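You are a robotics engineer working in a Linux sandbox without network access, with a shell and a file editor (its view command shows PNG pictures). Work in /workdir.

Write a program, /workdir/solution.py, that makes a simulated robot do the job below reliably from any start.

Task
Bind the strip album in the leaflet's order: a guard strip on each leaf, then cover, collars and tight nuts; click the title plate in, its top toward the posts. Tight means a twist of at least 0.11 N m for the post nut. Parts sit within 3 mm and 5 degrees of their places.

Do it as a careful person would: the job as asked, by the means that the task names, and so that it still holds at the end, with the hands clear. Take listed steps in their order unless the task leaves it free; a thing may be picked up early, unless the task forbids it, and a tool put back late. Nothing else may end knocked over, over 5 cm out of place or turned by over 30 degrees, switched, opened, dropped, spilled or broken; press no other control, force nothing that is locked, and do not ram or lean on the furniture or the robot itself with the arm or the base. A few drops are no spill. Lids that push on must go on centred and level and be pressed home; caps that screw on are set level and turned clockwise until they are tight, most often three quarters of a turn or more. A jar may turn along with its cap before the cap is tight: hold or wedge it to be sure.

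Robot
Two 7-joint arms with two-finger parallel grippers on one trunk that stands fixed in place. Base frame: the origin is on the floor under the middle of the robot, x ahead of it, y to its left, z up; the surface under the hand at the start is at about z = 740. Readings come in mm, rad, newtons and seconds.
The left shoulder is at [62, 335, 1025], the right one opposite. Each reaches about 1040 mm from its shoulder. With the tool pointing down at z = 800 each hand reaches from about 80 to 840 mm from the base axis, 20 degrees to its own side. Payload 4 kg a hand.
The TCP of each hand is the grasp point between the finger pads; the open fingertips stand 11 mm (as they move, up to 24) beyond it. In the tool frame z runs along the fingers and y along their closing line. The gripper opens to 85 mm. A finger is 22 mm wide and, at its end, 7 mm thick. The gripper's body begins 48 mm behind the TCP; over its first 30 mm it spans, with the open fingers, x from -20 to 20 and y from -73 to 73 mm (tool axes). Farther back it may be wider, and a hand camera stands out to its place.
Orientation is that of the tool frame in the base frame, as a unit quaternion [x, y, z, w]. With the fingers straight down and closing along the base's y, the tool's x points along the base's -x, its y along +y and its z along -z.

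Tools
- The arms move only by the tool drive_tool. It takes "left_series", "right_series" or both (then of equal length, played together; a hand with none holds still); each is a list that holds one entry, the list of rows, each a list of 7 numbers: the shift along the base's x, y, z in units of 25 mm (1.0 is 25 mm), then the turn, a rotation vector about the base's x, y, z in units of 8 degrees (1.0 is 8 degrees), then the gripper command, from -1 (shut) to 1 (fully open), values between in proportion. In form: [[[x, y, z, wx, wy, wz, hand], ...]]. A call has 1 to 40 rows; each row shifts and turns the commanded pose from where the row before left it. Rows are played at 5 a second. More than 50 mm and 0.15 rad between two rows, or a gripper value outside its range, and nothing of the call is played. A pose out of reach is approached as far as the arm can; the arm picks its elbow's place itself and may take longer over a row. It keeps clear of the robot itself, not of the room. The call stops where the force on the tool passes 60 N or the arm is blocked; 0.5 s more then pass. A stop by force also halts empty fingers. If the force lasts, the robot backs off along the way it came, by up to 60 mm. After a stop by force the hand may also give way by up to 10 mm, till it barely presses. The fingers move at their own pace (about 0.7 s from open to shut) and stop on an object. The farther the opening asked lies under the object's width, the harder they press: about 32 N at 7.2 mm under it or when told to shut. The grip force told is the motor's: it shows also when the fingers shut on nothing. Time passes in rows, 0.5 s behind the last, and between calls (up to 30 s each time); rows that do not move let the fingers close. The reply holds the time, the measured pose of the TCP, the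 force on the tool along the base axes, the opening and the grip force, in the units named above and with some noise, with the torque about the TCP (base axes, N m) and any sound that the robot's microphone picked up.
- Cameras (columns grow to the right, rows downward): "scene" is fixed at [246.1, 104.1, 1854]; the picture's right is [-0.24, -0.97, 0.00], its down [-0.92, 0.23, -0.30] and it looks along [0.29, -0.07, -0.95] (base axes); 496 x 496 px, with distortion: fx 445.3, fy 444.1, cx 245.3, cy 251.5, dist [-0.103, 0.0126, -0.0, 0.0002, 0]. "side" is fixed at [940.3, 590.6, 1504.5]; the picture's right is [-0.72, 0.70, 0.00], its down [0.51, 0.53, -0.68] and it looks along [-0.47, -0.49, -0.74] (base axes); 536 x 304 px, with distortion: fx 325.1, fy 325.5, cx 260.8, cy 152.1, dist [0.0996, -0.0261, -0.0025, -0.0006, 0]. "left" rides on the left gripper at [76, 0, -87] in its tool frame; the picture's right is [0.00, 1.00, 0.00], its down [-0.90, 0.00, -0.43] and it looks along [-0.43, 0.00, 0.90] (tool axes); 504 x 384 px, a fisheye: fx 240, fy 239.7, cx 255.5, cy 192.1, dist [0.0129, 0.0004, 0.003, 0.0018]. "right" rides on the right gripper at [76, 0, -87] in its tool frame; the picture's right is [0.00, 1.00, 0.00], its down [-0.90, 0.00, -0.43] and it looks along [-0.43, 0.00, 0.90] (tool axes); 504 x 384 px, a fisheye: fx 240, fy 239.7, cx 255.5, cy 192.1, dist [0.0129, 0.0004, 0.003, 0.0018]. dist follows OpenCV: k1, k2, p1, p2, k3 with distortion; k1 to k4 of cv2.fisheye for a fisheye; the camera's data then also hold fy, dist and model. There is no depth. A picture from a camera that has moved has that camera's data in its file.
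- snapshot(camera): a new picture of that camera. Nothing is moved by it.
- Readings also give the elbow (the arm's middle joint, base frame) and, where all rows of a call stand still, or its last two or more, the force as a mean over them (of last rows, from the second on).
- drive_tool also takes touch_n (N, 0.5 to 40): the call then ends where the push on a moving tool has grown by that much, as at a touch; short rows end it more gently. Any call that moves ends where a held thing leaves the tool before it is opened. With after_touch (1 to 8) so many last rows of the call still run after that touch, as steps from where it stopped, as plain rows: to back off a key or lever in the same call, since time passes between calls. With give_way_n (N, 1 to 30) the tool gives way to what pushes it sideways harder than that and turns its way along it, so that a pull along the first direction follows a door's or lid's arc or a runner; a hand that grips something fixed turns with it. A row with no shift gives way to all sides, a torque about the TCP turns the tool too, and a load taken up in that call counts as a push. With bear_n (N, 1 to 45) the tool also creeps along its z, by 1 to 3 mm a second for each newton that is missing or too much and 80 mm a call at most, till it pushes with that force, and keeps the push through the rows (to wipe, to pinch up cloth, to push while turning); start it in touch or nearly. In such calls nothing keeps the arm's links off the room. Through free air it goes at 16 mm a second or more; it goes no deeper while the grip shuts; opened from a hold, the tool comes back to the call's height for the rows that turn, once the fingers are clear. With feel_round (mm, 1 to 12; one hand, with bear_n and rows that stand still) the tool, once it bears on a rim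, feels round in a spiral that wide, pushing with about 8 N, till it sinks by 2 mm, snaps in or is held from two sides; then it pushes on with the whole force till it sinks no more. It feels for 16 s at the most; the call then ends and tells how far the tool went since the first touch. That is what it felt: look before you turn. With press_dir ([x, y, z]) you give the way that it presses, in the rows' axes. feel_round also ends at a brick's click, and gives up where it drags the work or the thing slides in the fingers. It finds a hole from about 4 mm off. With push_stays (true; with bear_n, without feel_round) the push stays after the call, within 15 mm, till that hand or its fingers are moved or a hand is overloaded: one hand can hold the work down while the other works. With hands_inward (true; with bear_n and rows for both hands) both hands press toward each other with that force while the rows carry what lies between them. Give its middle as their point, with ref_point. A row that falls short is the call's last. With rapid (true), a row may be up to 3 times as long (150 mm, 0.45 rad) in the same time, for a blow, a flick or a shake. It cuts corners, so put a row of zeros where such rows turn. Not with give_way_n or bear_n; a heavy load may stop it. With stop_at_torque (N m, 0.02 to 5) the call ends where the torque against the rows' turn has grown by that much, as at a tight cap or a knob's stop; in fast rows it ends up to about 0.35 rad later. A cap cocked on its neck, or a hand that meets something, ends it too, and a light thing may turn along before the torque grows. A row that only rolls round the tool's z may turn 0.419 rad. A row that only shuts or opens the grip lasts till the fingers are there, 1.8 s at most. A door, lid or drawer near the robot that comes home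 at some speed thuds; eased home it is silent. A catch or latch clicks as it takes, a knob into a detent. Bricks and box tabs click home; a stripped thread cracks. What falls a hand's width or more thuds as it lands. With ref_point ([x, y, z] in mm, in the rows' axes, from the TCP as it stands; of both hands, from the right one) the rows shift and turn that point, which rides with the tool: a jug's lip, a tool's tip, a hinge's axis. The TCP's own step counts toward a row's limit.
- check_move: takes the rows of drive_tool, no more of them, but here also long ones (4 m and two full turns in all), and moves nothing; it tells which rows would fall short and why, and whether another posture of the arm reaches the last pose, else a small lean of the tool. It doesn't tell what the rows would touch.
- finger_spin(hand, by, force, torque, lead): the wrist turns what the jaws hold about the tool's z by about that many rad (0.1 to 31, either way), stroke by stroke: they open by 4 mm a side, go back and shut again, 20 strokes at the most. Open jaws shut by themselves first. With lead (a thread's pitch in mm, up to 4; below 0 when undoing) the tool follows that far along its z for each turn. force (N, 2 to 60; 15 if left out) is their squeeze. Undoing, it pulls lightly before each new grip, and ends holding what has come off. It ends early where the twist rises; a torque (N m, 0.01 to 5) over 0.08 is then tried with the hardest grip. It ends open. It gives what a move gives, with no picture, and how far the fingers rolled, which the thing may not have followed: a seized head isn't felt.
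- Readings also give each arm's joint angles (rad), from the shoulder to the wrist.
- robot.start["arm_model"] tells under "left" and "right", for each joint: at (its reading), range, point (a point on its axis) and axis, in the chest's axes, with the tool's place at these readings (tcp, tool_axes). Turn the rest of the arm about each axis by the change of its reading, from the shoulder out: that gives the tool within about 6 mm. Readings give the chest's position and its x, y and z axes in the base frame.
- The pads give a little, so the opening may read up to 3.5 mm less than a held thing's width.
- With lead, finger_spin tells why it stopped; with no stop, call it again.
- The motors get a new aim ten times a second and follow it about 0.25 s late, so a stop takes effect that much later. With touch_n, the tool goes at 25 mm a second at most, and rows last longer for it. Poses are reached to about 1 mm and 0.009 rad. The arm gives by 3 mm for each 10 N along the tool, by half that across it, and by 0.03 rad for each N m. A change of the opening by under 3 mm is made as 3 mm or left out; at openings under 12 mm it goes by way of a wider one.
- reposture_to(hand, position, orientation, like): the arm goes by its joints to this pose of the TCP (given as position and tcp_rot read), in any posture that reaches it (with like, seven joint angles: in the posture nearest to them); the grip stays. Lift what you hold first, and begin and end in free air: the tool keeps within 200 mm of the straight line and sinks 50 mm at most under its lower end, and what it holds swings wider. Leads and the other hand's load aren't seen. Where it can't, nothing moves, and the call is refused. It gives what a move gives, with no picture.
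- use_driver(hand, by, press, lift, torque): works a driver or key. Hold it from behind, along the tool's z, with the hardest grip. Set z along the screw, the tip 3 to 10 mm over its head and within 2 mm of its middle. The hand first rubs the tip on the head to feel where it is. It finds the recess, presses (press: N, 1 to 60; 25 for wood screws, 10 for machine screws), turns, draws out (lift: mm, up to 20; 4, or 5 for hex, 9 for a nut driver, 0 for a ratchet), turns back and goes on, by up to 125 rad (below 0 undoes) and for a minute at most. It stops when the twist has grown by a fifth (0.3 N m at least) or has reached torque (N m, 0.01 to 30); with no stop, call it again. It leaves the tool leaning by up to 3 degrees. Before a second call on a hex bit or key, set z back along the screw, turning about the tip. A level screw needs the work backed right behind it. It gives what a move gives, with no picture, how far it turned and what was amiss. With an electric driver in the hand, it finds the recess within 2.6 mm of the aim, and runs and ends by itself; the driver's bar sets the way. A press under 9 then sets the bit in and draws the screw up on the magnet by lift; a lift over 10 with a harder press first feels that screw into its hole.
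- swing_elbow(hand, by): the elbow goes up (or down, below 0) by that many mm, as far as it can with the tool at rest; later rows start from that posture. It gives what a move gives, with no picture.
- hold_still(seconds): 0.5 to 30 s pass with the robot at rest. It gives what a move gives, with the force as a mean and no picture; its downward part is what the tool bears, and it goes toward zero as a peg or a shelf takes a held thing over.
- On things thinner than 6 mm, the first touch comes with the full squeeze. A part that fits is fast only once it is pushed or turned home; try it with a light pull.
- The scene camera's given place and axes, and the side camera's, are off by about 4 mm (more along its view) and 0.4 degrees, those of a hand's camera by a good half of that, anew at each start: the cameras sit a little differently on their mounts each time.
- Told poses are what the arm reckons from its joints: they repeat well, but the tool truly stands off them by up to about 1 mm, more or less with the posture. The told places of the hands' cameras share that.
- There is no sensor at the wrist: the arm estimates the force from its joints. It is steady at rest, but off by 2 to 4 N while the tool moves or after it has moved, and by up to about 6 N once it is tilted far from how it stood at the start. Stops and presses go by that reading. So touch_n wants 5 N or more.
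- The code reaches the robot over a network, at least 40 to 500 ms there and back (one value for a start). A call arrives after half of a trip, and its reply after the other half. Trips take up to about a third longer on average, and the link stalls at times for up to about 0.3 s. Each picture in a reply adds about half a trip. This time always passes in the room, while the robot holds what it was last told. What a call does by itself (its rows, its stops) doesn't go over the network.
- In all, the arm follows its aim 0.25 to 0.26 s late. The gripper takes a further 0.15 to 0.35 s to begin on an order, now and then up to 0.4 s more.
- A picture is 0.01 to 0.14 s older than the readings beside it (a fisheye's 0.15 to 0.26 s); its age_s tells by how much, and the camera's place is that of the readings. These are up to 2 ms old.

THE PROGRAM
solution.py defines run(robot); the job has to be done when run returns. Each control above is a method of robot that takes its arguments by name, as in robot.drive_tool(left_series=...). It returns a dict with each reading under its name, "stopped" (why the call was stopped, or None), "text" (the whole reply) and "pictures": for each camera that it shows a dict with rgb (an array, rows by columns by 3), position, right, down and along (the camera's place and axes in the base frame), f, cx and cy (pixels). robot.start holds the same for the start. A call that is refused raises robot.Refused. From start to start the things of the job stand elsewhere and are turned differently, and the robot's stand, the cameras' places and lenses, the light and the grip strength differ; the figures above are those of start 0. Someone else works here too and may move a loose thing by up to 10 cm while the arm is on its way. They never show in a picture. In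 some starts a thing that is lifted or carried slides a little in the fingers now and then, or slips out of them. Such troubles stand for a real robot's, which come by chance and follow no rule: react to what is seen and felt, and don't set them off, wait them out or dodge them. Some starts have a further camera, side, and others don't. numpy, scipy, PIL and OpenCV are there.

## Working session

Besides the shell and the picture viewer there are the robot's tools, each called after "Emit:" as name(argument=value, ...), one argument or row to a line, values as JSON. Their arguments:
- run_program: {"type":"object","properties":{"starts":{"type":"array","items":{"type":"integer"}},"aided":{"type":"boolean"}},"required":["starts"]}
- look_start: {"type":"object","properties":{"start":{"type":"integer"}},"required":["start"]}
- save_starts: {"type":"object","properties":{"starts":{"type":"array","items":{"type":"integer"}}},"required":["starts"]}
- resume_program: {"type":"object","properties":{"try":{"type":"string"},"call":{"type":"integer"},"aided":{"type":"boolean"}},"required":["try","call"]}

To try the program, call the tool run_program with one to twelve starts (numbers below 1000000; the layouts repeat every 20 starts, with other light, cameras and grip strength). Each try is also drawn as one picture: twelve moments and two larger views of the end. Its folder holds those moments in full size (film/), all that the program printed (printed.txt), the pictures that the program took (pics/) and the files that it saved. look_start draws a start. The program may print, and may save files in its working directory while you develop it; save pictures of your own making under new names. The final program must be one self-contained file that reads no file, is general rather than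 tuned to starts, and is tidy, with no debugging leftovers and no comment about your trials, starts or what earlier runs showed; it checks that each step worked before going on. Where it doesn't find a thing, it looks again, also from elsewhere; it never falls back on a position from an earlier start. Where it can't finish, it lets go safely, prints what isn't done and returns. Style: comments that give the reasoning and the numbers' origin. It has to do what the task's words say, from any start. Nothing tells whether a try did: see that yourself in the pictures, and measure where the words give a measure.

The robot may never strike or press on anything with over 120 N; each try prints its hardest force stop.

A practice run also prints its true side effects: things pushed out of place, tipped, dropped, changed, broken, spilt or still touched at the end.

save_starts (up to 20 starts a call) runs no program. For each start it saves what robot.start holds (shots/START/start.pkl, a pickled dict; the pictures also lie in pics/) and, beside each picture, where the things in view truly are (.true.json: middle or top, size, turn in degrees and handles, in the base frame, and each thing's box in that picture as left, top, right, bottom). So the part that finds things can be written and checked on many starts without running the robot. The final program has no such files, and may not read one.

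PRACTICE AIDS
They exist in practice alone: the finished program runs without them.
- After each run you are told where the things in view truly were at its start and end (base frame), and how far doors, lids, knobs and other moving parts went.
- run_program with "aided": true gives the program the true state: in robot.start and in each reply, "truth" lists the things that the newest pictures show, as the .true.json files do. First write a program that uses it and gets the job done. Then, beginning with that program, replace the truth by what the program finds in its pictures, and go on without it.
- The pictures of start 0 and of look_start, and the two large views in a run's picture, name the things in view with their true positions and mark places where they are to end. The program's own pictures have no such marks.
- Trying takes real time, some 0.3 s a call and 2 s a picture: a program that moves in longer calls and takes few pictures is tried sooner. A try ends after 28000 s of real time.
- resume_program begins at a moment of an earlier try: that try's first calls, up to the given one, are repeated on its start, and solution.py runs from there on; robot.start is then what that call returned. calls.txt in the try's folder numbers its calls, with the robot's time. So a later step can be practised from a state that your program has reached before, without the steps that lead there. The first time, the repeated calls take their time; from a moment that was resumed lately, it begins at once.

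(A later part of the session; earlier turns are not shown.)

```bash
cd /workdir && cat src/g_bench.py
```

```text
# ---------------------------------------------------------------- the table and the loose parts

# The fingers open by this much more than a part's width; the parts on a rack lie 30 mm apart.
OPEN = 10.0


def room_around(hand, gap, boxes):
    """The room between a hand and some boxes, up to 5 mm. The fingers, their links, the camera,
    the gripper's body and the wrist are taken as balls: x, y, z and radius."""
    tip, y = reach(gap), gap / 2
    finger = [(x, y + 3.5, 4 - tip, 4) for x in (-7.5, 0, 7.5)] + [(x, y + 5, 18 - tip, 6) for x in (-6, 6)]
    finger = np.array(finger + [(0, y + 8, 32 - tip, 12), (0, y + 24, 52 - tip, 18), (0, 53, 66, 22)])
    balls = np.vstack([finger, finger * (1, -1, 1, 1), [(-80, 0, 95, 28), (0, 0, 100, 42), (0, 0, 160, 48), (0, 0, 230, 55)]])
    centres = apply(hand, balls[:, :3])
    return min([5.0] + [(outside(centres, *box) - balls[:, 3]).min() for box in boxes])


class Bench:
    """Knows where the loose parts lie and what stands in the way, and moves the arms among them."""

    def __init__(self, robot, wanted):
        self.robot, self.wanted = robot, Counter(wanted)
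        self.arms = [Arm(robot, "right"), Arm(robot, "left")]
        self.leaflet = self.album = None
        self.lying, self.rails, self.bars, self.slots = [], [], [], []
        self.surveys, self.failed_grips = 0, []

    # -------- getting about

    def in_front(self, where):
        """A pose drawn back to 35 mm before the leaflet's foot, where a hand can turn with a leaf in it."""
        if self.leaflet is None:
            return where
        depth = max(0.0, apply(inv(self.leaflet), where[:3, 3])[0] + 35)
        return pose(*-depth * self.leaflet[:3, 0]) @ where

    def _cross(self, arm, target):
        """Up, across and down."""
        start, end = (at_height(t, max(arm.safe_height(), t[2, 3])) for t in (arm.aim, target))
        near = apart(start, end) < 8 and abs(wrap(yaw_of(start) - yaw_of(end))) < 8
        way = [] if near else [start, self.in_front(start), self.in_front(end), end]
        arm.go(*way, target, step=30 if arm.load else 45)

    def park(self, arm):
        """Beside the trunk, out of the other arm's way and of the fixed camera's view."""
        place = pose(300, 520 * arm.side, 950, 180)
        if apart(arm.pose, place) > 10:
            self._cross(arm, place)
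            arm.untwist_shoulder()

    def travel(self, arm, target, gap=None):
        for other in self.arms:
            if other is not arm:
                self.park(other)
        if gap is not None and gap != arm.order:
            if arm.aim[2, 3] < CLEAR - 5:
                arm.go(at_height(arm.aim, CLEAR))
            arm.order = gap
        self._cross(arm, target)
        if gap is not None and abs(arm.gap - gap) > 3:
            arm.jaws(gap)

    def nearest_arm(self, where):
        """The arm that is at work already, if it reaches there."""
        above = levelled(where, CLEAR)
        return min(self.arms, key=lambda arm: apart(arm.pose, where) + 100 * max(0.0, -arm.margin(above)))

    def view_of(self, where, height=CLEAR):
        """A look from above a pose, along it, with the fingers out of the picture's middle."""
        arm, above = self.nearest_arm(where), levelled(where, height)
        turns = [t for t in (above, above @ FLIP) if arm.strain(t) < 150]
        self.travel(arm, min(turns, key=lambda t: abs(arm.winding(t) - arm.wrist)), gap=85)
        return arm.look()

    # -------- searching

    def known(self, kind):
        return [where for other, where in self.lying if other is kind]

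    def forget(self, kind, where, within=20):
        self.lying = [(k, w) for k, w in self.lying if k is not kind or apart(w, where) > within]

    def leaflet_shade(self):
        """The leaflet and what it hides from the cameras. Its drawings show the very parts sought."""
        return self.leaflet @ pose(145), (300, 430)

    def survey(self):
        """Sweeps the table with both hands' cameras and notes where the parts still wanted lie.
        Gives the less likely places as well. Each survey looks from elsewhere than the one before."""
        x, z, yaw, stops = ((500, 1000, -90, (40, 220, 400)), (470, 980, 90, (100, 280, 460)),
                            (600, 980, -90, (0, 170, 340)))[self.surveys % 3]
        self.surveys, views = self.surveys + 1, []
        for arm in self.arms:
            for y in stops:
                self.travel(arm, pose(x, y * arm.side, z, yaw * arm.side), gap=85)
                views.append(arm.look())
            self.park(arm)
        views.append(View(self.robot.snapshot(camera="scene")["pictures"]["scene"]))
        if self.leaflet is None:
            self.leaflet = find_leaflet(views)
            note("leaflet", fmt(self.leaflet))  # DEV
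        # The large kinds come first, so that their prints are not taken for strips or collars.
        taken = [self.leaflet_shade()] + (self.album.boxes() if self.album else [])
        middle, half = pose(570, 0, TABLE), (330, 510)
        leaves = [kind for kind in LEAVES if self.wanted[kind]]
        self.lying, doubtful = leaves and find_leaves(leaves, views, middle @ pose(z=RAIL), half, taken), []
        for kind in (BOARD, COVER, STRIP, PLATE, COLLAR, NUT):
            if self.wanted[kind]:
                finds = find(kind, views, middle @ pose(z=kind.base), half, self.wanted[kind] + 2,
                             taken + [(where, other.size) for other, where in self.lying])
                for rank, (merit, where) in enumerate(finds):
                    (self.lying if merit > 0.5 and rank < self.wanted[kind] else doubtful).append((kind, where))
                note("survey", kind.name, [(round(float(m), 2), fmt(w)) for m, w in finds])  # DEV
        # What is hard to reach is left till last, when there are emptied slots to set it down on.
        self.lying.sort(key=lambda part: all(arm.margin(levelled(part[1], TABLE + 30)) < 5 for arm in self.arms))
        return doubtful

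    def note_racks(self):
        """The racks follow from the parts laid out on them: two rails under each, and a low
        cross bar under the outer side of a leaf that has no neighbour 86 mm further on."""
        for kind, where in self.lying:
            for side in (1, -1) if kind.base else ():
                rail = where @ pose(side * (18 if kind in (COVER, PLATE) else 32))
                self.rails.append((levelled(rail, TABLE), (10, kind.width + 40, RAIL)))
                if kind in LEAVES and all(apart(where @ pose(0, side * 86), other) > 20 for _, other in self.lying):
                    self.bars.append(apply(where, (0, side * 27, 0)))

    def look_around(self, kind, spot):
        """Places within 140 mm of a spot where a part may lie: on the table, on a rack or on the album."""
        arm, views = self.nearest_arm(spot), []
        above = pose(*spot[:2, 3], 940, arm.easy_yaw(spot))
        for offset in ((10, -70), (90, 0), (10, 70)):
            self.travel(arm, self.in_front(above @ pose(*offset)), gap=85)
            views.append(arm.look())
        taken = [(where, np.minimum(other.size, 30)) for other, where in self.lying if other is not kind]
        taken.append(self.leaflet_shade())
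        areas = [(pose(*spot[:2, 3], TABLE + kind.base), (140, 140))]
        if self.album:
            taken += [] if kind.long else self.album.fittings()
            areas.append((self.album.pose @ pose(z=self.album.height()), (140, 140) if kind.long else (80, 35)))
        if kind in LEAVES:
            kinds = [other for other in LEAVES if other is kind or self.wanted[other]]
            return [where for area in areas for other, where in find_leaves(kinds, views, *area, taken) if other is kind]
        finds = sorted((f for area in areas for f in find(kind, views, *area, 2, taken)), key=lambda f: -f[0])
        note("around", kind.name, [(round(float(m), 2), fmt(w)) for m, w in finds])  # DEV
        return [where for merit, where in finds[:3] if merit > 0.45]

    def guesses(self, kind):
        """Where a part may lie: where it was last seen, then near there, then anywhere on the table."""
        for last_seen in self.known(kind)[:1]:
            yield last_seen
            yield from self.look_around(kind, last_seen)
        self.survey()
        yield from self.known(kind)
        doubtful = self.survey()
        yield from self.known(kind) + [where for other, where in doubtful if other is kind]

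    def levels(self, where):
        """The heights on which a part may rest at a place."""
        beside = outside(where[:3, 3], self.album.pose, BOARD.size[:2]) if self.album else np.inf
        return ([TABLE, TABLE + RAIL] if beside > 0 else []) + ([TABLE + self.album.height(), TABLE + SHOULDER] if beside < 20 else [])

    # -------- picking up and setting down

    def obstacles(self):
        """Boxes of all that is known to stand on the table. The leaflet's has 10 mm to spare."""
        boxes = [(where, kind.size) for kind, where in self.lying] + self.rails
        boxes.append((self.leaflet @ SHEET @ pose(0, 150, -15), (440, 310, 20)))
        return boxes + (self.album.boxes() if self.album else [])

    def hover(self, hand, gap, least):
        """The lowest pose, at least so far above a grip, at which the hand is free."""
        boxes = [(box, size) for box, size in self.obstacles() if apart(box, hand) < 200]
        for z in np.arange(hand[2, 3] + least, CLEAR, 5):
            if room_around(at_height(hand, z), gap, boxes) > 2:
                return at_height(hand, z)
        return at_height(hand, max(CLEAR, hand[2, 3] + least))

    def fingertips(self, kind, where):
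        """Where the middle between the fingertips goes in a part's frame. A cross bar is 5 mm high and
        juts 3 mm out from under its leaf, so the hand goes to that side and its inner finger pushes
        the leaf out over the bar. After a grip that failed, the fingertips stay above any bar."""
        if where[2, 3] < TABLE + RAIL - 2 or any(apart(old, where) < 15 for old in self.failed_grips):
            return 0.0, 0.0, max(kind.bite, -3.5, TABLE - where[2, 3])
        bars = [apply(inv(where), bar) for bar in self.bars if kind in LEAVES]
        return 0.0, sum(5.5 * np.sign(y) for x, y, _ in bars if abs(x) < 40 and 15 < abs(y) < 39), kind.bite

    def plan_grip(self, kind, where, takers, goal):
        """The best arm, hand pose and opening for a grip. It should leave 5 mm of room, spare the wrist here
        and at the goal, and differ from grips that failed. The hand leans only for reach or for room."""
        flat = levelled(where, where[2, 3] - abs(where[2, 1]) * kind.width / 2)
        tips = self.fingertips(kind, flat)
        gap = kind.width + OPEN + 2 * abs(tips[1])
        boxes = [(box, size) for box, size in self.obstacles() if apart(box, where) < 400
                 and (box[2, 3] + size[2] > flat[2, 3] + 3) and (size != kind.size or apart(box, where) > 20)]
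        options = []
        for lean in (0, 3, 6, 9, 12, 16):
            if options and min(cost for cost, _, _ in options) < 12 + lean:
                break
            ways = np.radians(np.arange(0, 360, 45)) if lean else [0]
            for yaw, way in itertools.product(range(0, 360, 15 if kind.round else 180), ways):
                hand = flat @ pose(*tips, yaw) @ twist([0, 0, 0, lean * np.cos(way), lean * np.sin(way), 0])
                low_corner = hand[2, 3] - np.abs(hand[2, :2]) @ (11, gap / 2 + 7)
                # A leaning hand goes lower, as far as the table allows, to give its higher finger the full bite.
                lift = max(-abs(hand[2, 1]) * kind.width / 2, TABLE - 0.3 - low_corner)
                hand = pose(z=lift) @ hand @ pose(z=reach(kind.width))
                arms = [arm for arm in self.arms if arm.margin(hand) > 1 and arm.strain(hand) < 155]
                if not arms:
                    continue
                room = room_around(hand, gap, boxes)
                repeats = sum(apart(old, hand) < 10 and abs(old[:3, 1] @ hand[:3, 1]) > 0.9 for old in self.failed_grips)
                cost = 3 * (5 - room) + (12 + lean + 5 * max(0.0, lift) if lean else 0) + 6 * repeats
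                for arm in arms:
                    strain = max(arm.strain(hand), 0 if kind.round else arm.strain(goal @ pose(yaw=yaw)))
                    ease = (strain / 60) ** 2 - 0.005 * arm.side * where[1, 3] + (0 if arm in takers else 12)
                    there = apart(arm.pose, hand) < 45 and arm.pose[:3, 1] @ hand[:3, 1] > 0.99
                    options.append((cost + ease - there, arm, hand))
        if not options:
            raise OutOfReach
        cost, arm, hand = min(options, key=lambda option: option[0])
        note("  plan", arm.name, fmt(hand), round(cost, 1), gap)  # DEV
        return arm, hand, gap

    def title_lead(self, arm, plate):
        """How surely the title's top is toward the plate's y. It reads best from low down, with the
        camera above it: that gives a lead of 0.2 to 0.3. Further views bring other reflections."""
        near_album = apart(plate, self.album.pose) < 220
        tips = TABLE + (POST_TOP + 8 if near_album else RAIL + PLATE.height + 4)
        above = min((plate, plate @ FLIP), key=lambda t: abs(arm.winding(t) - arm.wrist))
        lead = 0.0
        for offset in ((50, 0), (25, 0), (40, 20), (40, -20)):
            arm.go(levelled(above @ pose(*offset), tips + reach(arm.gap)))
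            view = arm.look()
            lead += uprightness(view, match(view, PLATE, [plate], [2, 1, 0.3, 0, 0, 1]).pose)
            note("  title", round(float(lead), 2))  # DEV
            if abs(lead) > 0.17:
                break
        return lead

    def approach(self, kind, guess, takers, goal):
        """Brings a hand above a part, looking from aside and then from close above. The two looks agree
        only on the right level and if the part lies still. Gives the plan for the grip and the part's
        pose, or None if the part is not there."""
        def look_from(place, near):
            self.travel(arm, place, gap)
            view = arm.look()
            found = measure(view, kind, near, self.levels(near))
            self.forget(kind, near)
            # A nut on a post may be screwed on, and lifting it would lift the album.
            if found.support < FOUND or (kind is NUT and self.album.on_post(on_level(view, kind, found.pose, TABLE + 61))):
                return view, None
            self.forget(kind, found.pose)
            self.lying.insert(0, (kind, found.pose))
            return view, found.pose

        for _ in range(3):
            arm, hand, gap = self.plan_grip(kind, guess, takers, goal)
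            aside, first = look_from(self.in_front(at_height(hand @ pose(35), max(CLEAR, hand[2, 3] + 50))), guess)
            if first is None:
                return None
            arm, hand, gap = self.plan_grip(kind, first, takers, goal)
            above, guess = look_from(self.hover(hand, gap, 40 - min(0, kind.bite)), first)
            if guess is None:
                return None
            if not kind.long:
                first, guess = min(((on_level(aside, kind, first, z), on_level(above, kind, guess, z))
                                    for z in self.levels(guess)), key=lambda pair: apart(*pair))
            note("  agree", fmt(guess), round(apart(first, guess), 1))  # DEV
            if apart(first, guess) < 2 and (kind is STRIP or kind.round or first[:3, 0] @ guess[:3, 0] > 0.99):
                if kind is PLATE and self.title_lead(arm, guess) < 0:
                    guess = guess @ FLIP
                return (*self.plan_grip(kind, guess, takers, goal), guess)
        return None

    def pick(self, kind, takers, goal):
        """Finds a part and grips it. Gives the arm and whether the grip is square on a part that lay flat."""
        for guess in self.guesses(kind):
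            with suppress(OutOfReach):
                plan = self.approach(kind, guess, takers, goal)
                if plan:
                    break
            self.forget(kind, guess)
        else:
            raise Trouble(f"no {kind.name} is to be seen within reach")
        arm, hand, gap, where = plan
        self.failed_grips.append(hand)
        self.travel(arm, self.hover(hand, gap, kind.height - kind.bite + 12), gap)
        # Fingers that land on something still hold the part if they cover two thirds of its side.
        if arm.feel(hand) > 1.5:
            if arm.pose[2, 3] - reach(arm.gap) > where[2, 3] + kind.height / 3:
                raise Trouble(f"something is in the way of the {kind.name}")
            arm.ease()
        self.forget(kind, where)
        arm.grip(kind, where)
        self.failed_grips.pop()
        square = tilt_of(arm.held) < 2
        if square and kind.long and abs(where[2, 3] - TABLE - RAIL) < 2:
            self.slots.append(where)
        return arm, square

    def fetch(self, kind, takers, goal):
        """Gets a part squarely into the hand of one of the takers. What can only be had askew, or by
        the other arm, is first set down at a better place."""
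        def suits(spot):
            return any(taker.margin(levelled(spot, CLEAR)) > 45 for taker in takers)

        for _ in range(3):
            arm, square = self.pick(kind, takers, goal)
            if square and arm in takers:
                return arm
            self.set_down(arm, suits)
        raise Trouble(f"the {kind.name} cannot be gripped squarely")

    def free_spot(self, arm, suits):
        """The nearest suitable place for the load with room for the fingers around it, and beside tall
        things for their links too: a rack's emptied slot for what belongs on one, else the table, within
        the stretch on which things are known to stand."""
        kind, now, boxes = arm.load, arm.pose @ arm.held, self.obstacles()
        stands = np.array([box[:2, 3] for box, _ in self.rails])
        places = itertools.product(*(np.arange(low, high, 8) for low, high in zip(stands.min(0), stands.max(0))))
        spots = np.array([pose(x, y, TABLE, yaw_of(now)) for x, y in places] + (self.slots if kind.long else []))
        face = plane(pose(z=kind.height / 2), (kind.length / 2, kind.width / 2), min(kind.width / 2, 15)).reshape(-1, 3)
        points = face @ spots[:, :3, :3].transpose(0, 2, 1) + spots[:, None, :3, 3]
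        lack = np.zeros(len(spots))
        for box, size in boxes:
            rise = box[2, 3] + size[2] - spots[:, 2, 3]
            room = np.where(rise > 30, 65, 15 if kind.long else 30)
            lack = np.maximum(lack, (rise > 3) * (room - outside(points, box, size).min(1)) / room)
        cost = np.hypot(*(spots - now)[:, :2, 3].T) + 900 * lack + 30 * np.abs(spots[:, 2, 3] - TABLE - kind.base)
        for spot in spots[np.argsort(cost)]:
            for hand in sorted((spot @ inv(arm.held), spot @ FLIP @ inv(arm.held)), key=lambda t: -t[:3, 1] @ arm.pose[:3, 1]):
                if arm.margin(hand) > 5 and arm.strain(hand) < 155 and suits(spot):
                    return hand
        raise Trouble(f"there is no place for the {kind.name}")

    def set_down(self, arm, suits=lambda spot: True):
        hand = self.free_spot(arm, suits)
        note("set down", arm.load.name, fmt(hand))  # DEV
        self.travel(arm, at_height(hand, arm.safe_height()))
        self.lower(arm, hand)

    def lower(self, arm, hand):
        arm.feel(hand, force=6, step=3)
        self.release(arm)

    def release(self, arm):
        """Lets go, and notes the place for the next search."""
        kind, arm.load = arm.load, None
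        self.lying.insert(0, (kind, arm.pose @ arm.held))
        arm.jaws(kind.width + OPEN)

    def recover(self):
        """Empties the hands after a failed step. What is still held is set down, and then the answer is
        yes; what is not will be sought below where the hand last had it."""
        for arm in self.arms:
            kind = arm.load
            if kind and -5 < arm.gap - kind.width < 4:
                self.set_down(arm)
                return True
            if kind:
                self.release(arm)
                lost = self.lying[0][1]
                self.lying[0] = kind, levelled(lost, min(self.levels(lost), key=lambda z: abs(z - TABLE - kind.base)))
        return False
```

```bash
cd /workdir && cat src/h_job.py src/z_dev.py
```

```text
# ---------------------------------------------------------------- the job

def steps():
    """The leaflet's steps, each a kind of part with the seats that it may take on the board.
    A strip lies on the 2 mm hinge of its leaf and fills it up to the leaf's 6 mm."""
    for layer, leaf in enumerate(LEAVES):
        yield leaf, [pose(0, 0, 8 + 6 * layer)]
        yield STRIP, [pose(0, 20, 10 + 6 * layer)]
    yield COVER, [pose(0, 0, 44)]
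    yield PLATE, [pose(0, -9, 47)]
    for kind, z in ((COLLAR, 51), (COLLAR, 51), (NUT, 58.7), (NUT, 58.7)):
        yield kind, [pose(*post, z) for post in POSTS]


# A stroke of the wrist stays 37 degrees short of its stops. The posts have a pitch of 0.8 mm, and
# a nut runs 4.8 mm down its thread before it bears on the collar: RUN is that in strokes.
STROKE = 276.0
LEAD = 0.8 * STROKE / 360
RUN = 4.8 / LEAD


def persist(times, action, *arguments):
    """Repeats an action till it works; the last trouble is passed on."""
    for _ in range(times - 1):
        try:
            return action(*arguments)
        except Trouble as trouble:
            print(f"Once more: {trouble}.")
            note("TROUBLE", trouble)  # DEV
    return action(*arguments)


class Job:
    """Puts the album together, step by step. seat is where the part of the present step was last put;
    if that is a nut, strokes tells how far it has been turned since."""

    def __init__(self, robot):
        self.todo, self.album, self.seat, self.strokes = list(steps()), None, None, 0
        self.bench = Bench(robot, [BOARD] + [kind for kind, _ in self.todo])

    def run(self):
        self.prepare()
        while self.todo:
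            kind, seats = self.todo[0]
            taken = [seat for other, seat in self.album.parts if other is kind and kind.round]
            persist(12, self.add, kind, [seat for seat in seats if all(apart(seat, t) > 1 for t in taken)])
            self.todo.pop(0)
            if kind is PLATE:
                # The racks are empty now, so no collar or nut is hidden under a leaf any more.
                persist(3, self.bench.survey)

    # -------- the board

    def prepare(self):
        bench = self.bench
        persist(4, self.find_board)
        bench.note_racks()
        for arm in sorted(bench.arms, key=lambda arm: apart(arm.pose, self.album.pose)):
            persist(4, self.calibrate, arm)
        for _ in range(3):
            if self.workable(self.album.pose, 4):
                break
            self.draw_board_near()

    def find_board(self):
        """From afar the board and the cover look alike; close up, the posts and the recess tell them apart."""
        bench = self.bench
        doubtful = [where for kind, where in bench.survey() if kind is COVER]
        for slab in sorted(bench.known(BOARD) + bench.known(COVER), key=lambda where: abs(where[1, 3])) + doubtful:
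            view = bench.view_of(slab, TABLE + 125)
            board, cover = (measure(view, kind, at_height(slab, TABLE + kind.base)) for kind in (BOARD, COVER))
            if board.support > max(FOUND, cover.support):
                bench.lying = [(COVER if k is BOARD else k, where) for k, where in bench.lying if where is not slab]
                self.album = bench.album = Album(levelled(board.pose, TABLE))
                bench.wanted[BOARD] = 0
                return
        raise Trouble("the back board is not to be seen")

    def calibrate(self, arm):
        """A camera sits up to 6 mm off its told place, and a hole allows 1.3. Views of the board from
        all sides give both the camera's mount and the board's pose: first by the outline alone, which
        cannot be mistaken from far off, then with the posts."""
        album, views = self.album, []
        for above in sorted((album.pose @ pose(0, 0, 125, yaw) for yaw in range(0, 360, 90)), key=arm.winding):
            if arm.strain(above) < 150:
                self.bench.travel(arm, above, gap=85)
                views.append(arm.look())
        guess = levelled(measure(views[-1], BOARD, album.pose).pose, TABLE)
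        rough = fit(views, board_outline, guess, [5, 5, 0.3, 0, 0, 5], (16, 12, 8, 5), [4, 4, 3, 0, 0, 0.3])
        for view in views:
            view.pose = view.pose @ rough.fix
        fine = max((fit(views, board_edges, where, [5, 5, 0.3, 0, 0, 5], (6, 5, 4, 3, 2, 1.5), [2, 2, 3, 0.3, 0.3, 0.3])
                    for where in (rough.pose, rough.pose @ FLIP)), key=lambda found: found.support)
        note("calibrate", arm.name, fmt(fine.pose), round(fine.support, 2), six(rough.fix @ fine.fix))  # DEV
        if fine.support < 0.5:
            album.pose = levelled((self.bench.look_around(BOARD, album.pose) + [album.pose])[0], TABLE)
            raise Trouble(f"the {arm.name} camera does not show the board clearly")
        arm.mount, album.pose = arm.mount @ rough.fix @ fine.fix, levelled(fine.pose, TABLE)
        note("mount", arm.name, arm.mount.tolist())  # DEV

    def workable(self, board, spare):
        """Whether both arms reach over the board's middle, and at least one over each post."""
        def margins(x, y):
            return [arm.margin(levelled(board @ pose(x, y), CLEAR)) for arm in self.bench.arms]

        return min(margins(0, 0) + margins(0, 20) + [max(margins(*post)) for post in POSTS]) > spare

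    def draw_board_near(self):
        """Shifts the board by as little as it takes to have it within reach. Meanwhile it is a loose part."""
        bench = self.bench
        bench.album = None
        bench.lying.insert(0, (BOARD, self.album.pose))
        try:
            arm, _ = bench.pick(BOARD, bench.arms, self.album.pose)
            bench.set_down(arm, lambda spot: self.workable(spot, 7))
        except Trouble as trouble:
            print(f"Shifting the board: {trouble}.")
            bench.recover()
        self.album.pose = levelled((bench.known(BOARD) + [self.album.pose])[0], TABLE)
        bench.forget(BOARD, self.album.pose)
        bench.album = self.album
        self.find_album()

    def find_album(self):
        """Looks for the album with an empty hand, where it was and then around there."""
        def guesses():
            yield last_seen
            for layer in self.bench.look_around(kind, last_seen):
                layer = min((layer, layer @ FLIP), key=lambda t: abs(wrap(yaw_of(t) - yaw_of(last_seen))))
                yield levelled(layer @ inv(seat), TABLE)

        (kind, seat), last_seen = self.album.top(), self.album.pose
        for self.album.pose in guesses():
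            if self.album.track(self.bench.view_of(self.album.pose, TABLE + 125)):
                return
        self.album.pose = last_seen
        raise Trouble("the album is not to be seen")

    # -------- one step

    def add(self, kind, seats):
        bench = self.bench
        note("==", kind.name, 0)  # DEV
        # A part that left the fingers early may be in place all the same. A plate is always laid anew.
        if bench.recover() or self.seat is None or kind is PLATE or not self.in_place(kind):
            self.seat = None
            self.put_on(self.bring(kind, seats))
            if not self.in_place(kind):
                raise Trouble(f"the {kind.name} is not in its place")
        if kind is PLATE:
            self.click()
        bench.forget(kind, self.album.pose @ self.seat)
        if kind is NUT:
            self.tighten()
        bench.wanted[kind] -= 1
        self.album.parts.append((kind, self.seat))
        self.seat = None

    def hand_at(self, arm, seat, height):
        """The hand's pose that has its load over a seat, at a height above the table."""
        return at_height(self.album.pose @ seat, TABLE + height) @ inv(arm.held)

    def bring(self, kind, seats):
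        """Fetches a part, chooses its seat, and measures it and the album in one picture. Gives the arm."""
        def margin(arm, seat):
            return arm.margin(levelled(album.pose @ seat, CLEAR))

        bench, album = self.bench, self.album
        takers = [arm for arm in bench.arms if any(margin(arm, seat) > 0 for seat in seats)]
        arm = bench.fetch(kind, takers, album.pose @ seats[0])
        seat = max(seats, key=lambda seat: margin(arm, seat))
        if kind.round:
            # Closing along the spine keeps the fingers off the title plate.
            seat = min((seat @ pose(yaw=yaw) for yaw in (90, -90)), key=lambda s: arm.strain(album.pose @ s))
        # The load waits beside its seat, so that the camera sees the posts past it.
        above = self.hand_at(arm, seat, POST_TOP + 12)
        if kind.long:
            sides = [pose(*(y - seat[1, 3]) * album.pose[:3, 1]) @ above for y in (-85, 105)]
            bench.travel(arm, min(sides, key=lambda t: np.linalg.norm(t[:3, 3] - arm.shoulder)))
        else:
            bench.travel(arm, above @ pose(30))
        if not album.track(arm.look_at_load(), by_posts=kind is not PLATE):
            bench.set_down(arm)
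            self.find_album()
            raise Trouble("the album was not where it had been")
        self.seat, self.strokes = seat, 0
        return arm

    def put_on(self, arm):
        kind, seat = arm.load, self.seat
        if kind is NUT:
            seat = seat @ pose(yaw=STROKE / 2 - arm.winding(self.album.pose @ seat))
        hand_at = partial(self.hand_at, arm, seat)
        entry = self.album.height() if kind is PLATE else POST_TOP
        arm.go(hand_at(POST_TOP + 12), hand_at(entry + 5), step=20)
        view = arm.look_at_load()
        if kind is PLATE:
            self.album.track(view, by_posts=False)
        arm.go(hand_at(entry + 2.5))
        if kind is PLATE:
            self.lay_in(arm, hand_at(seat[2, 3]))
        elif kind is NUT:
            self.start_nut(arm)
        else:
            self.enter(arm, hand_at)
            self.slide_down(arm, hand_at(seat[2, 3]))
        self.bench.release(arm)

    def enter(self, arm, hand_at):
        """Lowers a part over the posts' tips, where a hole has 1.3 mm of play. A part caught at one end
        swings between the pads before the wrist feels anything, so the entry is checked by eye."""
        arm.push(hand_at(60), step=2)
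        for radius in (1.2, 1.8, None):
            arm.look_at_load()
            part = arm.pose @ arm.held
            note("  entered", round(part[2, 3] + 50 * abs(part[2, 0]) - TABLE, 1))  # DEV
            if part[2, 3] + 50 * abs(part[2, 0]) < TABLE + 63:
                return
            if radius is None or tilt_of(part) > 3:
                raise Trouble(f"the {arm.load.name} caught on a post")
            arm.push(hand_at(POST_TOP + 1))
            arm.wriggle(POST_TOP + 1 - 60, radius)

    def slide_down(self, arm, home):
        """Works a part past the shoulder below the posts' threads, where the play is 0.7 mm. The
        fingertips stay 1.5 mm above the stack; a part that they reach under slides down the rest."""
        end = max(home[2, 3], TABLE + self.album.height() + 1.5 + reach(arm.gap))
        for radius in (0.8, 1.1, 1.4, 1.7, 2.0):
            arm.wriggle(5, radius)
            if arm.feel(at_height(arm.aim, end), step=3) < 2.2:
                return
            arm.ease()
        raise Trouble(f"the {arm.load.name} sticks on the posts")

    def lay_in(self, arm, home):
        """The plate sinks into its recess till the catches stop it, and the hand then stays up to 2.4 mm
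        above home; on the rim it stays 3.9 mm or more."""
        for radius in (0.8, 1.3, 1.8, None):
            if arm.feel(pose(z=-9) @ home, force=6, step=1) < 9 + 3.2:
                return
            if radius:
                arm.wriggle(5, radius)
                arm.ease()
        raise Trouble("the title plate stays on the rim of its recess")

    def start_nut(self, arm):
        """Sets a nut on its post and gives it one stroke about its own axis, under a push of 4 N."""
        arm.feel(pose(z=-14) @ arm.aim, force=6, step=1)
        arm.wriggle(3, 0.7)
        nut = arm.aim @ arm.held
        arm.push(*(nut @ pose(yaw=-yaw) @ inv(arm.held) for yaw in np.linspace(0, STROKE, 13)[1:]))
        arm.push(pose(z=2.4) @ arm.aim)
        self.strokes = 1

    def in_place(self, kind):
        """Whether one of three looks shows a part on its seat, or a nut not yet run down on its post."""
        allowed = 10 if kind is NUT and self.strokes < RUN else 3
        views = (self.bench.view_of(self.album.pose @ self.seat @ pose(0, y)) for y in (0, -50, 50))
        return any(self.lies_flat(view, kind) if kind.long else self.rise(view, kind) < allowed for view in views)

    def lies_flat(self, view, kind):
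        """Leaves that follow each other are 100 degrees of hue apart, so the hue tells the new one from the one below."""
        if kind in LEAVES and abs(wrap(tint(view, self.album.pose @ self.seat)[1] - HUES[kind])) > 50:
            return False
        return self.album.track(view, (kind, self.seat))

    def rise(self, view, kind):
        """How far a small part stands above its seat. That shows as parallax against the album, since its
        post or its recess keeps it from moving sideways."""
        view.blockers = [(self.album.pose @ self.seat, np.add(kind.size, (0, 0, 5)))]
        if not self.album.track(view, by_posts=kind is not PLATE):
            self.find_album()
            return np.inf
        view.blockers, home = [], self.album.pose @ self.seat
        found = match(view, kind, (home @ pose(z=z) for z in (0, 3, 6)), [0.3, 0.3, 4, 0, 0, 0 if kind.round else 1])
        note("  rise", kind.name, six(inv(home) @ found.pose), round(found.support, 2))  # DEV
        return found.pose[2, 3] - home[2, 3] if found.support > 0.5 and apart(found.pose, home) < 2.5 else np.inf

    def click(self):
        """Presses the plate with shut fingertips. Its catches take at 22 N; the arm yields 1 mm for each 1.2 N.
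        A plate that bears nearly twice that force at its full depth is in, even if the click went unheard."""
        plate = self.album.pose @ self.seat
        top = plate @ pose(z=PLATE.height + reach(0))
        arm = self.bench.nearest_arm(top)
        if self.bench.title_lead(arm, plate) < -0.17:
            raise Trouble("the title is upside down")
        top, arm.heard = max((top, top @ FLIP), key=lambda t: t[:3, 1] @ arm.pose[:3, 1]), ""
        for force in (30, 40):
            self.bench.travel(arm, pose(z=7) @ top, gap=0)
            proud = arm.feel(pose(z=-force) @ top, force=force, step=1.3) - force
            note("  click", arm.heard)  # DEV
            if "snap" in arm.heard or "click" in arm.heard:
                return
        if abs(proud) > 1.5:
            raise Trouble("the title plate did not click")

    def tighten(self):
        """Turns a nut in strokes of the wrist till it has had its whole run and the hardest grip slips on
        it all through a quarter stroke. That grip passes on 0.13 to 0.2 N m, more than the 0.11 that
        count as tight. The first strokes are light and let the nut centre itself in the hand."""
        def hand():
            return home @ pose(z=max(0.0, RUN - self.strokes) * LEAD)

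        nut = self.album.pose @ self.seat
        arm = self.bench.nearest_arm(nut)
        home = pose(*apply(nut, (1.5 + reach(NUT.width)) * UP), arm.easy_yaw(nut) + STROKE / 2)
        self.bench.travel(arm, hand() @ pose(z=15), gap=30)
        if arm.feel(hand()) > 3:
            raise Trouble("the fingers do not pass the nut")
        while self.strokes < RUN - 2:
            self.light_stroke(arm, hand())
        for _ in range(12):
            if self.hard_stroke(arm, hand()) > 2.6 and self.strokes > RUN + 0.25:
                if not self.in_place(NUT):
                    raise Trouble("the nut is not down on its collar")
                return
        raise Trouble("the nut does not get tight")

    def light_stroke(self, arm, hand):
        arm.go(hand)
        arm.jaws(NUT.width - 3.5)
        arm.push(hand @ pose(z=-3), hand @ pose(0, 0, -3, -STROKE), hand @ pose(0, 0, -LEAD, -STROKE))
        arm.jaws(30)
        self.strokes += 1

    def hard_stroke(self, arm, hand):
        """Turns a nut with the hardest grip while bearing on it with 10 N, which keeps the album from
        turning along. Pads that slip round the nut slip down it too: the hand then sinks 3 to 4 mm in
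        a quarter of the stroke, against 0.15 with the thread. Tells how far it sank in the last quarter."""
        arm.go(hand)
        arm.jaws(0)
        if abs(arm.gap - NUT.width) > 4:
            arm.jaws(30)
            raise Trouble("the fingers did not close on the nut")
        arm.push(hand @ pose(z=-7))
        for quarter in range(1, 5):
            level = arm.pose[2, 3]
            arm.push(hand @ pose(0, 0, -7, -STROKE * quarter / 4))
            self.strokes, sunk = self.strokes + 0.25, level - arm.pose[2, 3]
            note("  quarter", quarter - 1, round(sunk, 1), six(inv(arm.aim) @ arm.pose), R.last[arm.name + "_force"], R.last[arm.name + "_ft_torque"][2], R.last[arm.name + "_gripper_force"], arm.heard[-30:], self.strokes)  # DEV
            if sunk > 1.5:
                break
        arm.ease()
        arm.jaws(30)
        return sunk

    def leave(self):
        """Sets down what is still held, if need be right below the hand, and takes the hands away."""
        def clear(arm):
            if arm.load:
                self.bench.lower(arm, at_height(arm.aim, TABLE + reach(arm.gap)))
            self.bench.park(arm)

        for action in (self.bench.recover, *(partial(clear, arm) for arm in self.bench.arms)):
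            try:
                persist(3, action)
            except Trouble as trouble:
                print(f"While clearing away: {trouble}.")


def run(robot):
    job = Job(robot)
    try:
        job.run()
        print("The album is bound, the title plate is clicked in and both nuts are tight.")
    except (Trouble, robot.Refused) as trouble:
        print(f"Stopped: {trouble}. Not done: {', '.join(kind.name for kind, _ in job.todo)}.")
    job.leave()


import pickle as _pk, glob as _gl, os as _os
from PIL import Image as _Im
REPLAY=None; LAST=1e9
def _load(run):
    d=_gl.glob(f'/workdir/runs/{run}*')[0]; f=open(d+'/log.pkl','rb'); L=[]
    while True:
        try: L.append(_pk.load(f))
        except Exception: break
    return L
def _full(rep):
    rep=dict(rep); rep['pictures']={c:dict(p,rgb=cv2.imdecode(p['png'],1)) for c,p in rep['pictures'].items()}; return rep
class _Rec:
    def __init__(s, r):
        s._r=r; s.old=_load(REPLAY[0])[:REPLAY[1]+1] if REPLAY else []
        s.start=_full(s.old[0][2]) if s.old else r.start
        s.Refused=r.Refused; s.n=0; s.clock=0; s.f=open('log.pkl','wb'); s._put('start',{},s.start)
    def _put(s,name,kw,rep):
        d={k:v for k,v in rep.items() if k!='pictures'}
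        d['pictures']={c:dict({k:v for k,v in p.items() if k!='rgb'},png=cv2.imencode('.png',np.asarray(p['rgb'],np.uint8))[1]) for c,p in (rep.get('pictures') or {}).items()}
        _pk.dump((name,kw,d),s.f); s.f.flush()
    def __getattr__(s,name):
        def g(**kw):
            if s.n+1<len(s.old):
                assert s.old[s.n+1][0]==name,(s.n+1,name,s.old[s.n+1][0]); rep=_full(s.old[s.n+1][2])
            elif s.n>=LAST: raise _End
            else: rep=getattr(s._r,name)(**kw)
            if s.n+2==len(s.old): hook()
            s.n+=1; s._put(name,kw,rep); s.last=rep; s.clock=rep.get('clock',s.clock); return rep
        return g
def note(*a):
    with open('dev.txt','a') as f: print(R.n,'%.0fs'%R.clock,*a,file=f)
def fmt(T): return '[%.1f %.1f %.1f y%.1f t%.1f]'%(*T[:3,3],yaw_of(T),tilt_of(T))
def six(T): return '['+' '.join('%.1f'%x for x in untwist(T))+']'
def extra(t): return ' | '.join(l for l in t.split('\n') if not l.startswith(('left','right','chest','clock')))

class _End(Exception): pass
def hook(): pass
def after(job): pass
def experiment(job): job.run(); print('DONE'); note('DONE'); after(job)
def run(robot):
    global R,job
    R=_Rec(robot); job=Job(R)
    try: experiment(job)
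    except _End: return
    except (Trouble, robot.Refused) as trouble:
        print(f"Stopped: {trouble}. Not done: {', '.join(kind.name for kind, _ in job.todo)}."); note('STOPPED',trouble)
    job.leave()
```

```bash
cd /workdir && cat dev.py && cat t45.py && cat x.sh sh.py st.py lg.py last.sh && ls runs | tail -40
```

```text
import sys; sys.path.insert(0,'/workdir')
from lib0 import *
import glob as _g
for _f in sorted(_g.glob('/workdir/src/[a-y]_*.py')): exec(compile(open(_f).read(),_f,'exec'))
def qpose(p,q):
    t=np.eye(4); t[:3,:3]=Rotation.from_quat(q).as_matrix(); t[:3,3]=p; return t
def mount_of(s,h):
    d=load(s); return inv(qpose(d[h+'_position'],d[h+'_tcp_rot']))@View(d['pictures'][h]).told
def draw(v,items,k=2,mask=True):
    im=v.rgb.astype(np.uint8).copy()
    if mask: im[cv2.morphologyEx(v.clear,cv2.MORPH_GRADIENT,np.ones((2,2)))>0]=(255,0,255)
    im=up(im,k).copy()
    for model,T in items:
        e=model(apply(inv(T),v.pose[:3,3])); P=apply(T,e[:,:3]); ok=v.sees(P)
        for u in v.project(P[ok]): cv2.circle(im,tuple(((u*k+(k-1)/2)*16).astype(int).tolist()),12,(0,255,255),-1,cv2.LINE_AA,4)
    return im
def fmt(T): return '[%.2f %.2f %.2f yaw %.2f tilt %.2f]'%(*T[:3,3],yaw_of(T),tilt_of(T))
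def log(run):
    f=open(_g.glob(f'/workdir/runs/{run}*/**/log.pkl',recursive=True)[0],'rb'); out=[]
    while True:
        try: out.append(pickle.load(f))
        except EOFError: return out
def lpic(L,i,c=None):
    P=L[i][2]['pictures']; p=dict(P[c] if c else list(P.values())[0]); p['rgb']=cv2.imdecode(p['png'],1); return p
np.set_printoptions(suppress=True,linewidth=200)
def lview(L,i,mount):
    c,=L[i][2]['pictures']; j=i
    while c+'_position' not in L[j][2]: j-=1
    r=L[j][2]; return View(lpic(L,i)).ride(qpose(r[c+'_position'],r[c+'_tcp_rot'])@DOWN,mount,r[c+'_finger_gap'])
def crop(v,P,h=40,k=5,im=None):
    u=v.project(np.array(P,float)).round().astype(int); a=np.pad(v.rgb.astype(np.uint8),((h,h),(h,h),(0,0)))
    return up(a[u[1]:u[1]+2*h,u[0]:u[0]+2*h],k)
def dcrop(v,items,P,h=40,k=5):
    u=v.project(np.array(P,float)).round().astype(int).clip(0,[503,383])*k; a=np.pad(draw(v,items,k),((h*k,h*k),(h*k,h*k),(0,0)))
    return a[u[1]:u[1]+2*h*k,u[0]:u[0]+2*h*k]
def log(run):
    f=open(f'/workdir/runs/{run}/log.pkl','rb'); out=[]
    while True:
        try: out.append(pickle.load(f))
        except Exception: return out
def snaps(L): return [i for i,(n,k,r) in enumerate(L) if n=='snapshot']
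def mount0(L,h):
    r=L[0][2]; return inv(qpose(r[h+'_position'],r[h+'_tcp_rot'])@DOWN)@View(lpic(L,0,h)).pose

QUIET=[False]
def note(*a):
    if not QUIET[0]: print(*a)
def six(T): return '['+' '.join('%.1f'%x for x in untwist(T))+']'
import re
def mounts(run):
    return {l.split()[3]:np.array(eval(l.split(None,4)[4])) for l in open(f'/workdir/runs/{run}/dev.txt') if l.split()[2]=='mount'}
def lines(run): 
    out=[];kind=''
    for l in open(f'/workdir/runs/{run}/dev.txt'):
        w=l.split()
        if w[2]=='==': kind=' '.join(w[3:-1])
        out.append((int(w[0]),kind,w[2],l))
    return out
def nums(s): return [float(x) for x in re.findall(r'-?\d+\.?\d*',s)]
def rview(L,i,M):
    c,=L[i][2]['pictures']; return lview(L,i,M[c]) if c in M else View(lpic(L,i))
KINDS={k.name:k for k in (*LEAVES,STRIP,COVER,BOARD,PLATE,COLLAR,NUT)}
from dev import *
import time
QUIET[0]=True
for run,kind,idx,g,lv in (('021_start14','red leaf',(137,139,141,143,146,149),pose(529,-1,760,-151.8),[740,750,760,797]),('021_start17','purple leaf',(261,263,265,268,270,272,274),pose(592,-71,778,-99),[778,797]),('021_start4','cover',(304,306,308,319),pose(480,40,740,-106),[740,750])):
    L=log(run); M=mounts(run)
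    for i in idx:
        if L[i][0]!='snapshot': continue
        v=rview(L,i,M); t=time.time(); f=measure_leaning(v,KINDS[kind],g,lv)
        tr=[(t['middle'],t.get('yaw')) for t in L[i][2].get('truth',[]) if kind.split()[0] in t['name']]
        print(run,i,fmt(f.pose),round(f.support,2),f.count,'%.1fs'%(time.time()-t),tr)
#!/bin/bash
# build with an experiment appended
cd /workdir; ./build.sh; cat >> solution.py
import sys
from dev import *
ims=[]
for a in sys.argv[2:]:
    run,idx=a.split(':'); L=log(run)
    for i in idx.split(','):
        im=lpic(L,int(i))['rgb'].copy(); im=cv2.resize(im,(504,384)) if im.shape[:2]!=(384,504) else im
        cv2.putText(im,run[4:]+':'+i,(4,14),0,0.5,(255,255,0),1); ims.append(im)
n=int(sys.argv[1])
while len(ims)%n: ims.append(ims[0]*0)
from PIL import Image
Image.fromarray(np.vstack([np.hstack(ims[i:i+n]) for i in range(0,len(ims),n)])).save('v/s.png')
import glob,re,sys,numpy as np
from collections import defaultdict
np.set_printoptions(suppress=True,linewidth=200,precision=2)
D=defaultdict(list)
for f in sorted(glob.glob(f'runs/{sys.argv[1]}_start*/dev.txt')):
    kind=''
    for l in open(f):
        w=l.split()
        if w[2]=='==': kind=w[-2]
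        nums=lambda s:[float(x) for x in re.findall(r'-?\d+\.?\d*',s)]
        if w[2]=='load':
            v=nums(l.split('load')[1]); D['load '+kind].append(v[:7])
            if max(map(abs,v[:3]))>1.5 or max(map(abs,v[3:6]))>2.2 or v[6]<0.68: print(f[9:-8],kind,l.strip())
        if w[2]=='rise': v=nums(l.split('rise')[1]); D['rise '+kind].append(v[:3]+v[6:7])
        if w[2]=='track': v=nums(l.split('track')[1]); D['track '+kind].append([v[i] for i in (6,7,11,12)]) if len(v)>12 else D['track '+kind].append([v[i] for i in (0,1,5,6)])
        if w[2]=='entered': D['entered '+kind].append(nums(w[3]))
        if w[2]=='feel' and kind=='plate' and 'True' in l: D['feel plate'].append(nums(l.split('feel')[1])[2:3])
for k,v in sorted(D.items()):
    v=np.array(v); print(k,len(v),'mean',v.mean(0),'sd',v.std(0),'min',v.min(0)[-1]) if k!='feel plate' else print(k,np.sort(v.ravel()))
import sys
from dev import *
L=log(sys.argv[1]); a,b=int(sys.argv[2]),int(sys.argv[3])
for i in range(a,min(b+1,len(L))):
    n,k,r=L[i]
    if n=='snapshot': print(i,'snap',k['camera']); continue
    h=k.get('hand') or ('left' if 'left_series' in k else 'right')
    rows=k.get(h+'_series',[[]])[0]
    T=qpose(r[h+'_position'],r[h+'_tcp_rot'])@DOWN
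    print(i,h[0],n[:6],len(rows),(np.round(np.sum(rows,0)[:6]*[25,25,25,8,8,8],1)+0).tolist() if rows else '','g%.0f'%((rows[-1][6]+1)*42.5) if rows else '','[%.1f %.1f %.1f y%.1f t%.1f]'%(*T[:3,3],yaw_of(T),tilt_of(T)),r[h+'_force'],r[h+'_ft_torque'][2],'gap',r[h+'_finger_gap'],r[h+'_gripper_force'],(r.get('stopped') or '')[:150],r.get('heard') or '',r.get('fingers rolled',''),r.get('strokes',''))
#!/bin/bash
cd /workdir; d=$(ls runs | tail -1); echo $d; awk -v a=$1 '$1>=a' runs/$d/dev.txt | cut -c1-${3:-150}; [ -n "$2" ] && python lg.py $d $1 $2 | cut -c1-200; true
014_start6
014_start7
014_start8
015_start0
020_start109
020_start112
020_start116
020_start146
020_start148
020_start152
020_start155
020_start171
020_start172
020_start175
020_start176
021_start1
021_start10
021_start116
021_start14
021_start148
021_start17
021_start171
021_start172
021_start18
021_start19
021_start4
021_start7
022_start14
023_start10
023_start116
023_start122
023_start123
023_start129
023_start133
023_start14
023_start17
023_start172
023_start18
023_start4
023_start6
```

```bash
cd /workdir && grep -h -A0 TROUBLE runs/023_*/dev.txt | head -60; for d in runs/023_*; do echo $d $(tail -1 $d/dev.txt); done
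```

```text
408 764s TROUBLE the nut is not in the fingers
--
490 971s TROUBLE the nut is not in the fingers
--
40 120s TROUBLE the yellow leaf is not in the fingers
--
477 968s TROUBLE the nut is not in the fingers
--
430 876s TROUBLE the nut is not in the fingers
--
136 315s TROUBLE the red leaf is not in the fingers
--
256 537s TROUBLE the orange leaf caught on a post
--
43 127s TROUBLE the yellow leaf is not in the fingers
--
50 138s TROUBLE something is in the way of the yellow leaf
--
56 148s TROUBLE something is in the way of the yellow leaf
--
63 158s TROUBLE something is in the way of the yellow leaf
--
69 168s TROUBLE something is in the way of the yellow leaf
--
75 178s TROUBLE something is in the way of the yellow leaf
--
81 188s TROUBLE something is in the way of the yellow leaf
--
87 197s TROUBLE something is in the way of the yellow leaf
--
93 207s TROUBLE something is in the way of the yellow leaf
--
99 217s TROUBLE something is in the way of the yellow leaf
--
105 226s TROUBLE something is in the way of the yellow leaf
runs/023_start10 549 1090s untwisted left [-0.686, 0.122, -0.012, 2.07, 0.002, 0.953, 0.672] [0.4 0.0 0.3 0.0 -0.1 0.0]
runs/023_start116 564 1164s untwisted left [-0.731, 0.117, -0.056, 2.075, -0.002, 0.939, 0.679] [-0.5 -0.3 -0.1 -0.0 0.5 -0.1]
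runs/023_start122 549 1157s untwisted left [-0.7, 0.119, -0.026, 2.077, 0.005, 0.941, 0.665] [-0.1 -0.7 -0.5 -0.1 0.2 0.2]
runs/023_start123 574 1263s untwisted right [-0.625, 0.124, 0.056, 2.066, -0.01, 0.955, 0.689] [-0.6 0.4 0.4 -0.1 -0.1 0.1]
runs/023_start129 543 1084s untwisted left [-0.723, 0.124, -0.054, 2.066, 0.007, 0.953, 0.668] [-0.6 -0.3 0.1 0.1 -0.1 -0.1]
runs/023_start133 555 1184s untwisted left [-0.747, 0.12, -0.087, 2.073, 0.021, 0.948, 0.651] [0.6 0.4 0.1 -0.3 -0.1 -0.1]
runs/023_start14 552 1191s untwisted left [-0.737, 0.129, -0.07, 2.063, 0.014, 0.955, 0.66] [-0.5 -0.9 -0.1 -0.0 -0.3 -0.0]
runs/023_start17 550 1167s untwisted right [-0.66, 0.12, 0.021, 2.075, -0.007, 0.946, 0.686] [0.4 -0.1 -0.5 -0.0 0.1 0.1]
runs/023_start172 578 1295s untwisted left [-0.716, 0.122, -0.052, 2.07, 0.016, 0.948, 0.654] [-0.2 -0.1 0.1 -0.2 -0.1 -0.0]
runs/023_start18 616 1295s untwisted right [-0.661, 0.117, 0.017, 2.075, -0.005, 0.948, 0.686] [0.7 0.2 0.3 0.0 0.1 0.1]
runs/023_start4 539 1174s untwisted right [-0.67, 0.119, 0.003, 2.072, -0.003, 0.953, 0.674] [-0.1 -0.9 0.6 -0.2 0.1 -0.1]
runs/023_start6 113 239s STOPPED the yellow leaf is not in the fingers
```

```bash
cd /workdir && sed -i "/tr=\[/d; s/,tr)$/)/" t45.py && time python t45.py
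```

```text
021_start14 137 [551.41 -32.51 751.33 yaw -151.36 tilt 23.12] 0.99 277 0.8s
021_start14 139 [551.73 -31.98 751.31 yaw -151.48 tilt 22.47] 0.96 276 0.7s
021_start14 141 [551.32 -31.87 751.36 yaw -151.83 tilt 23.07] 0.98 281 0.7s
021_start14 143 [551.04 -32.58 752.05 yaw -151.57 tilt 23.46] 0.98 287 0.8s
021_start14 146 [551.14 -33.10 751.17 yaw -152.37 tilt 23.13] 0.98 281 0.8s
021_start14 149 [551.46 -32.61 751.80 yaw -151.63 tilt 24.06] 0.96 278 0.8s
021_start17 261 [597.83 -71.67 795.53 yaw -99.35 tilt 38.84] 0.92 280 0.4s
021_start17 263 [598.54 -71.76 794.57 yaw -99.24 tilt 35.97] 0.91 248 0.4s
021_start17 265 [597.72 -72.71 774.90 yaw 81.11 tilt 3.32] 0.64 264 0.5s
021_start17 268 [597.95 -73.06 795.71 yaw -99.20 tilt 38.82] 0.9 279 0.4s
021_start17 270 [596.58 -73.77 793.86 yaw -98.08 tilt 38.65] 0.92 279 0.4s
021_start17 272 [598.07 -73.89 794.87 yaw -99.06 tilt 39.20] 0.96 282 0.4s
021_start17 274 [602.17 -71.39 792.75 yaw -96.34 tilt 23.27] 0.66 278 0.6s
021_start4 304 [463.17 44.33 738.45 yaw 74.29 tilt 3.63] 0.67 218 0.5s
021_start4 306 [464.14 43.86 740.21 yaw 74.23 tilt 0.30] 0.71 246 0.6s
021_start4 308 [518.00 26.52 763.63 yaw -104.71 tilt 32.06] 0.69 219 0.6s
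021_start4 319 [464.14 42.45 740.00 yaw 74.76 tilt 0.78] 0.64 249 0.6s
real	0m11.118s
user	0m10.970s
sys	0m0.274s
```

```bash
cd /workdir && python sh.py 3 021_start14:137,141 021_start17:261,265 023_start6:45,47 && awk '$1>=43 && $1<=58' runs/023_start6/dev.txt | cut -c1-140
```

```text
Traceback (most recent call last):
  File "/workdir/sh.py", line 7, in <module>
    im=lpic(L,int(i))['rgb'].copy(); im=cv2.resize(im,(504,384)) if im.shape[:2]!=(384,504) else im
       ~~~~^^^^^^^^^^
  File "/workdir/dev.py", line 24, in lpic
    P=L[i][2]['pictures']; p=dict(P[c] if c else list(P.values())[0]); p['rgb']=cv2.imdecode(p['png'],1); return p
                                                 ~~~~~~~~~~~~~~~~^^^
IndexError: list index out of range
```

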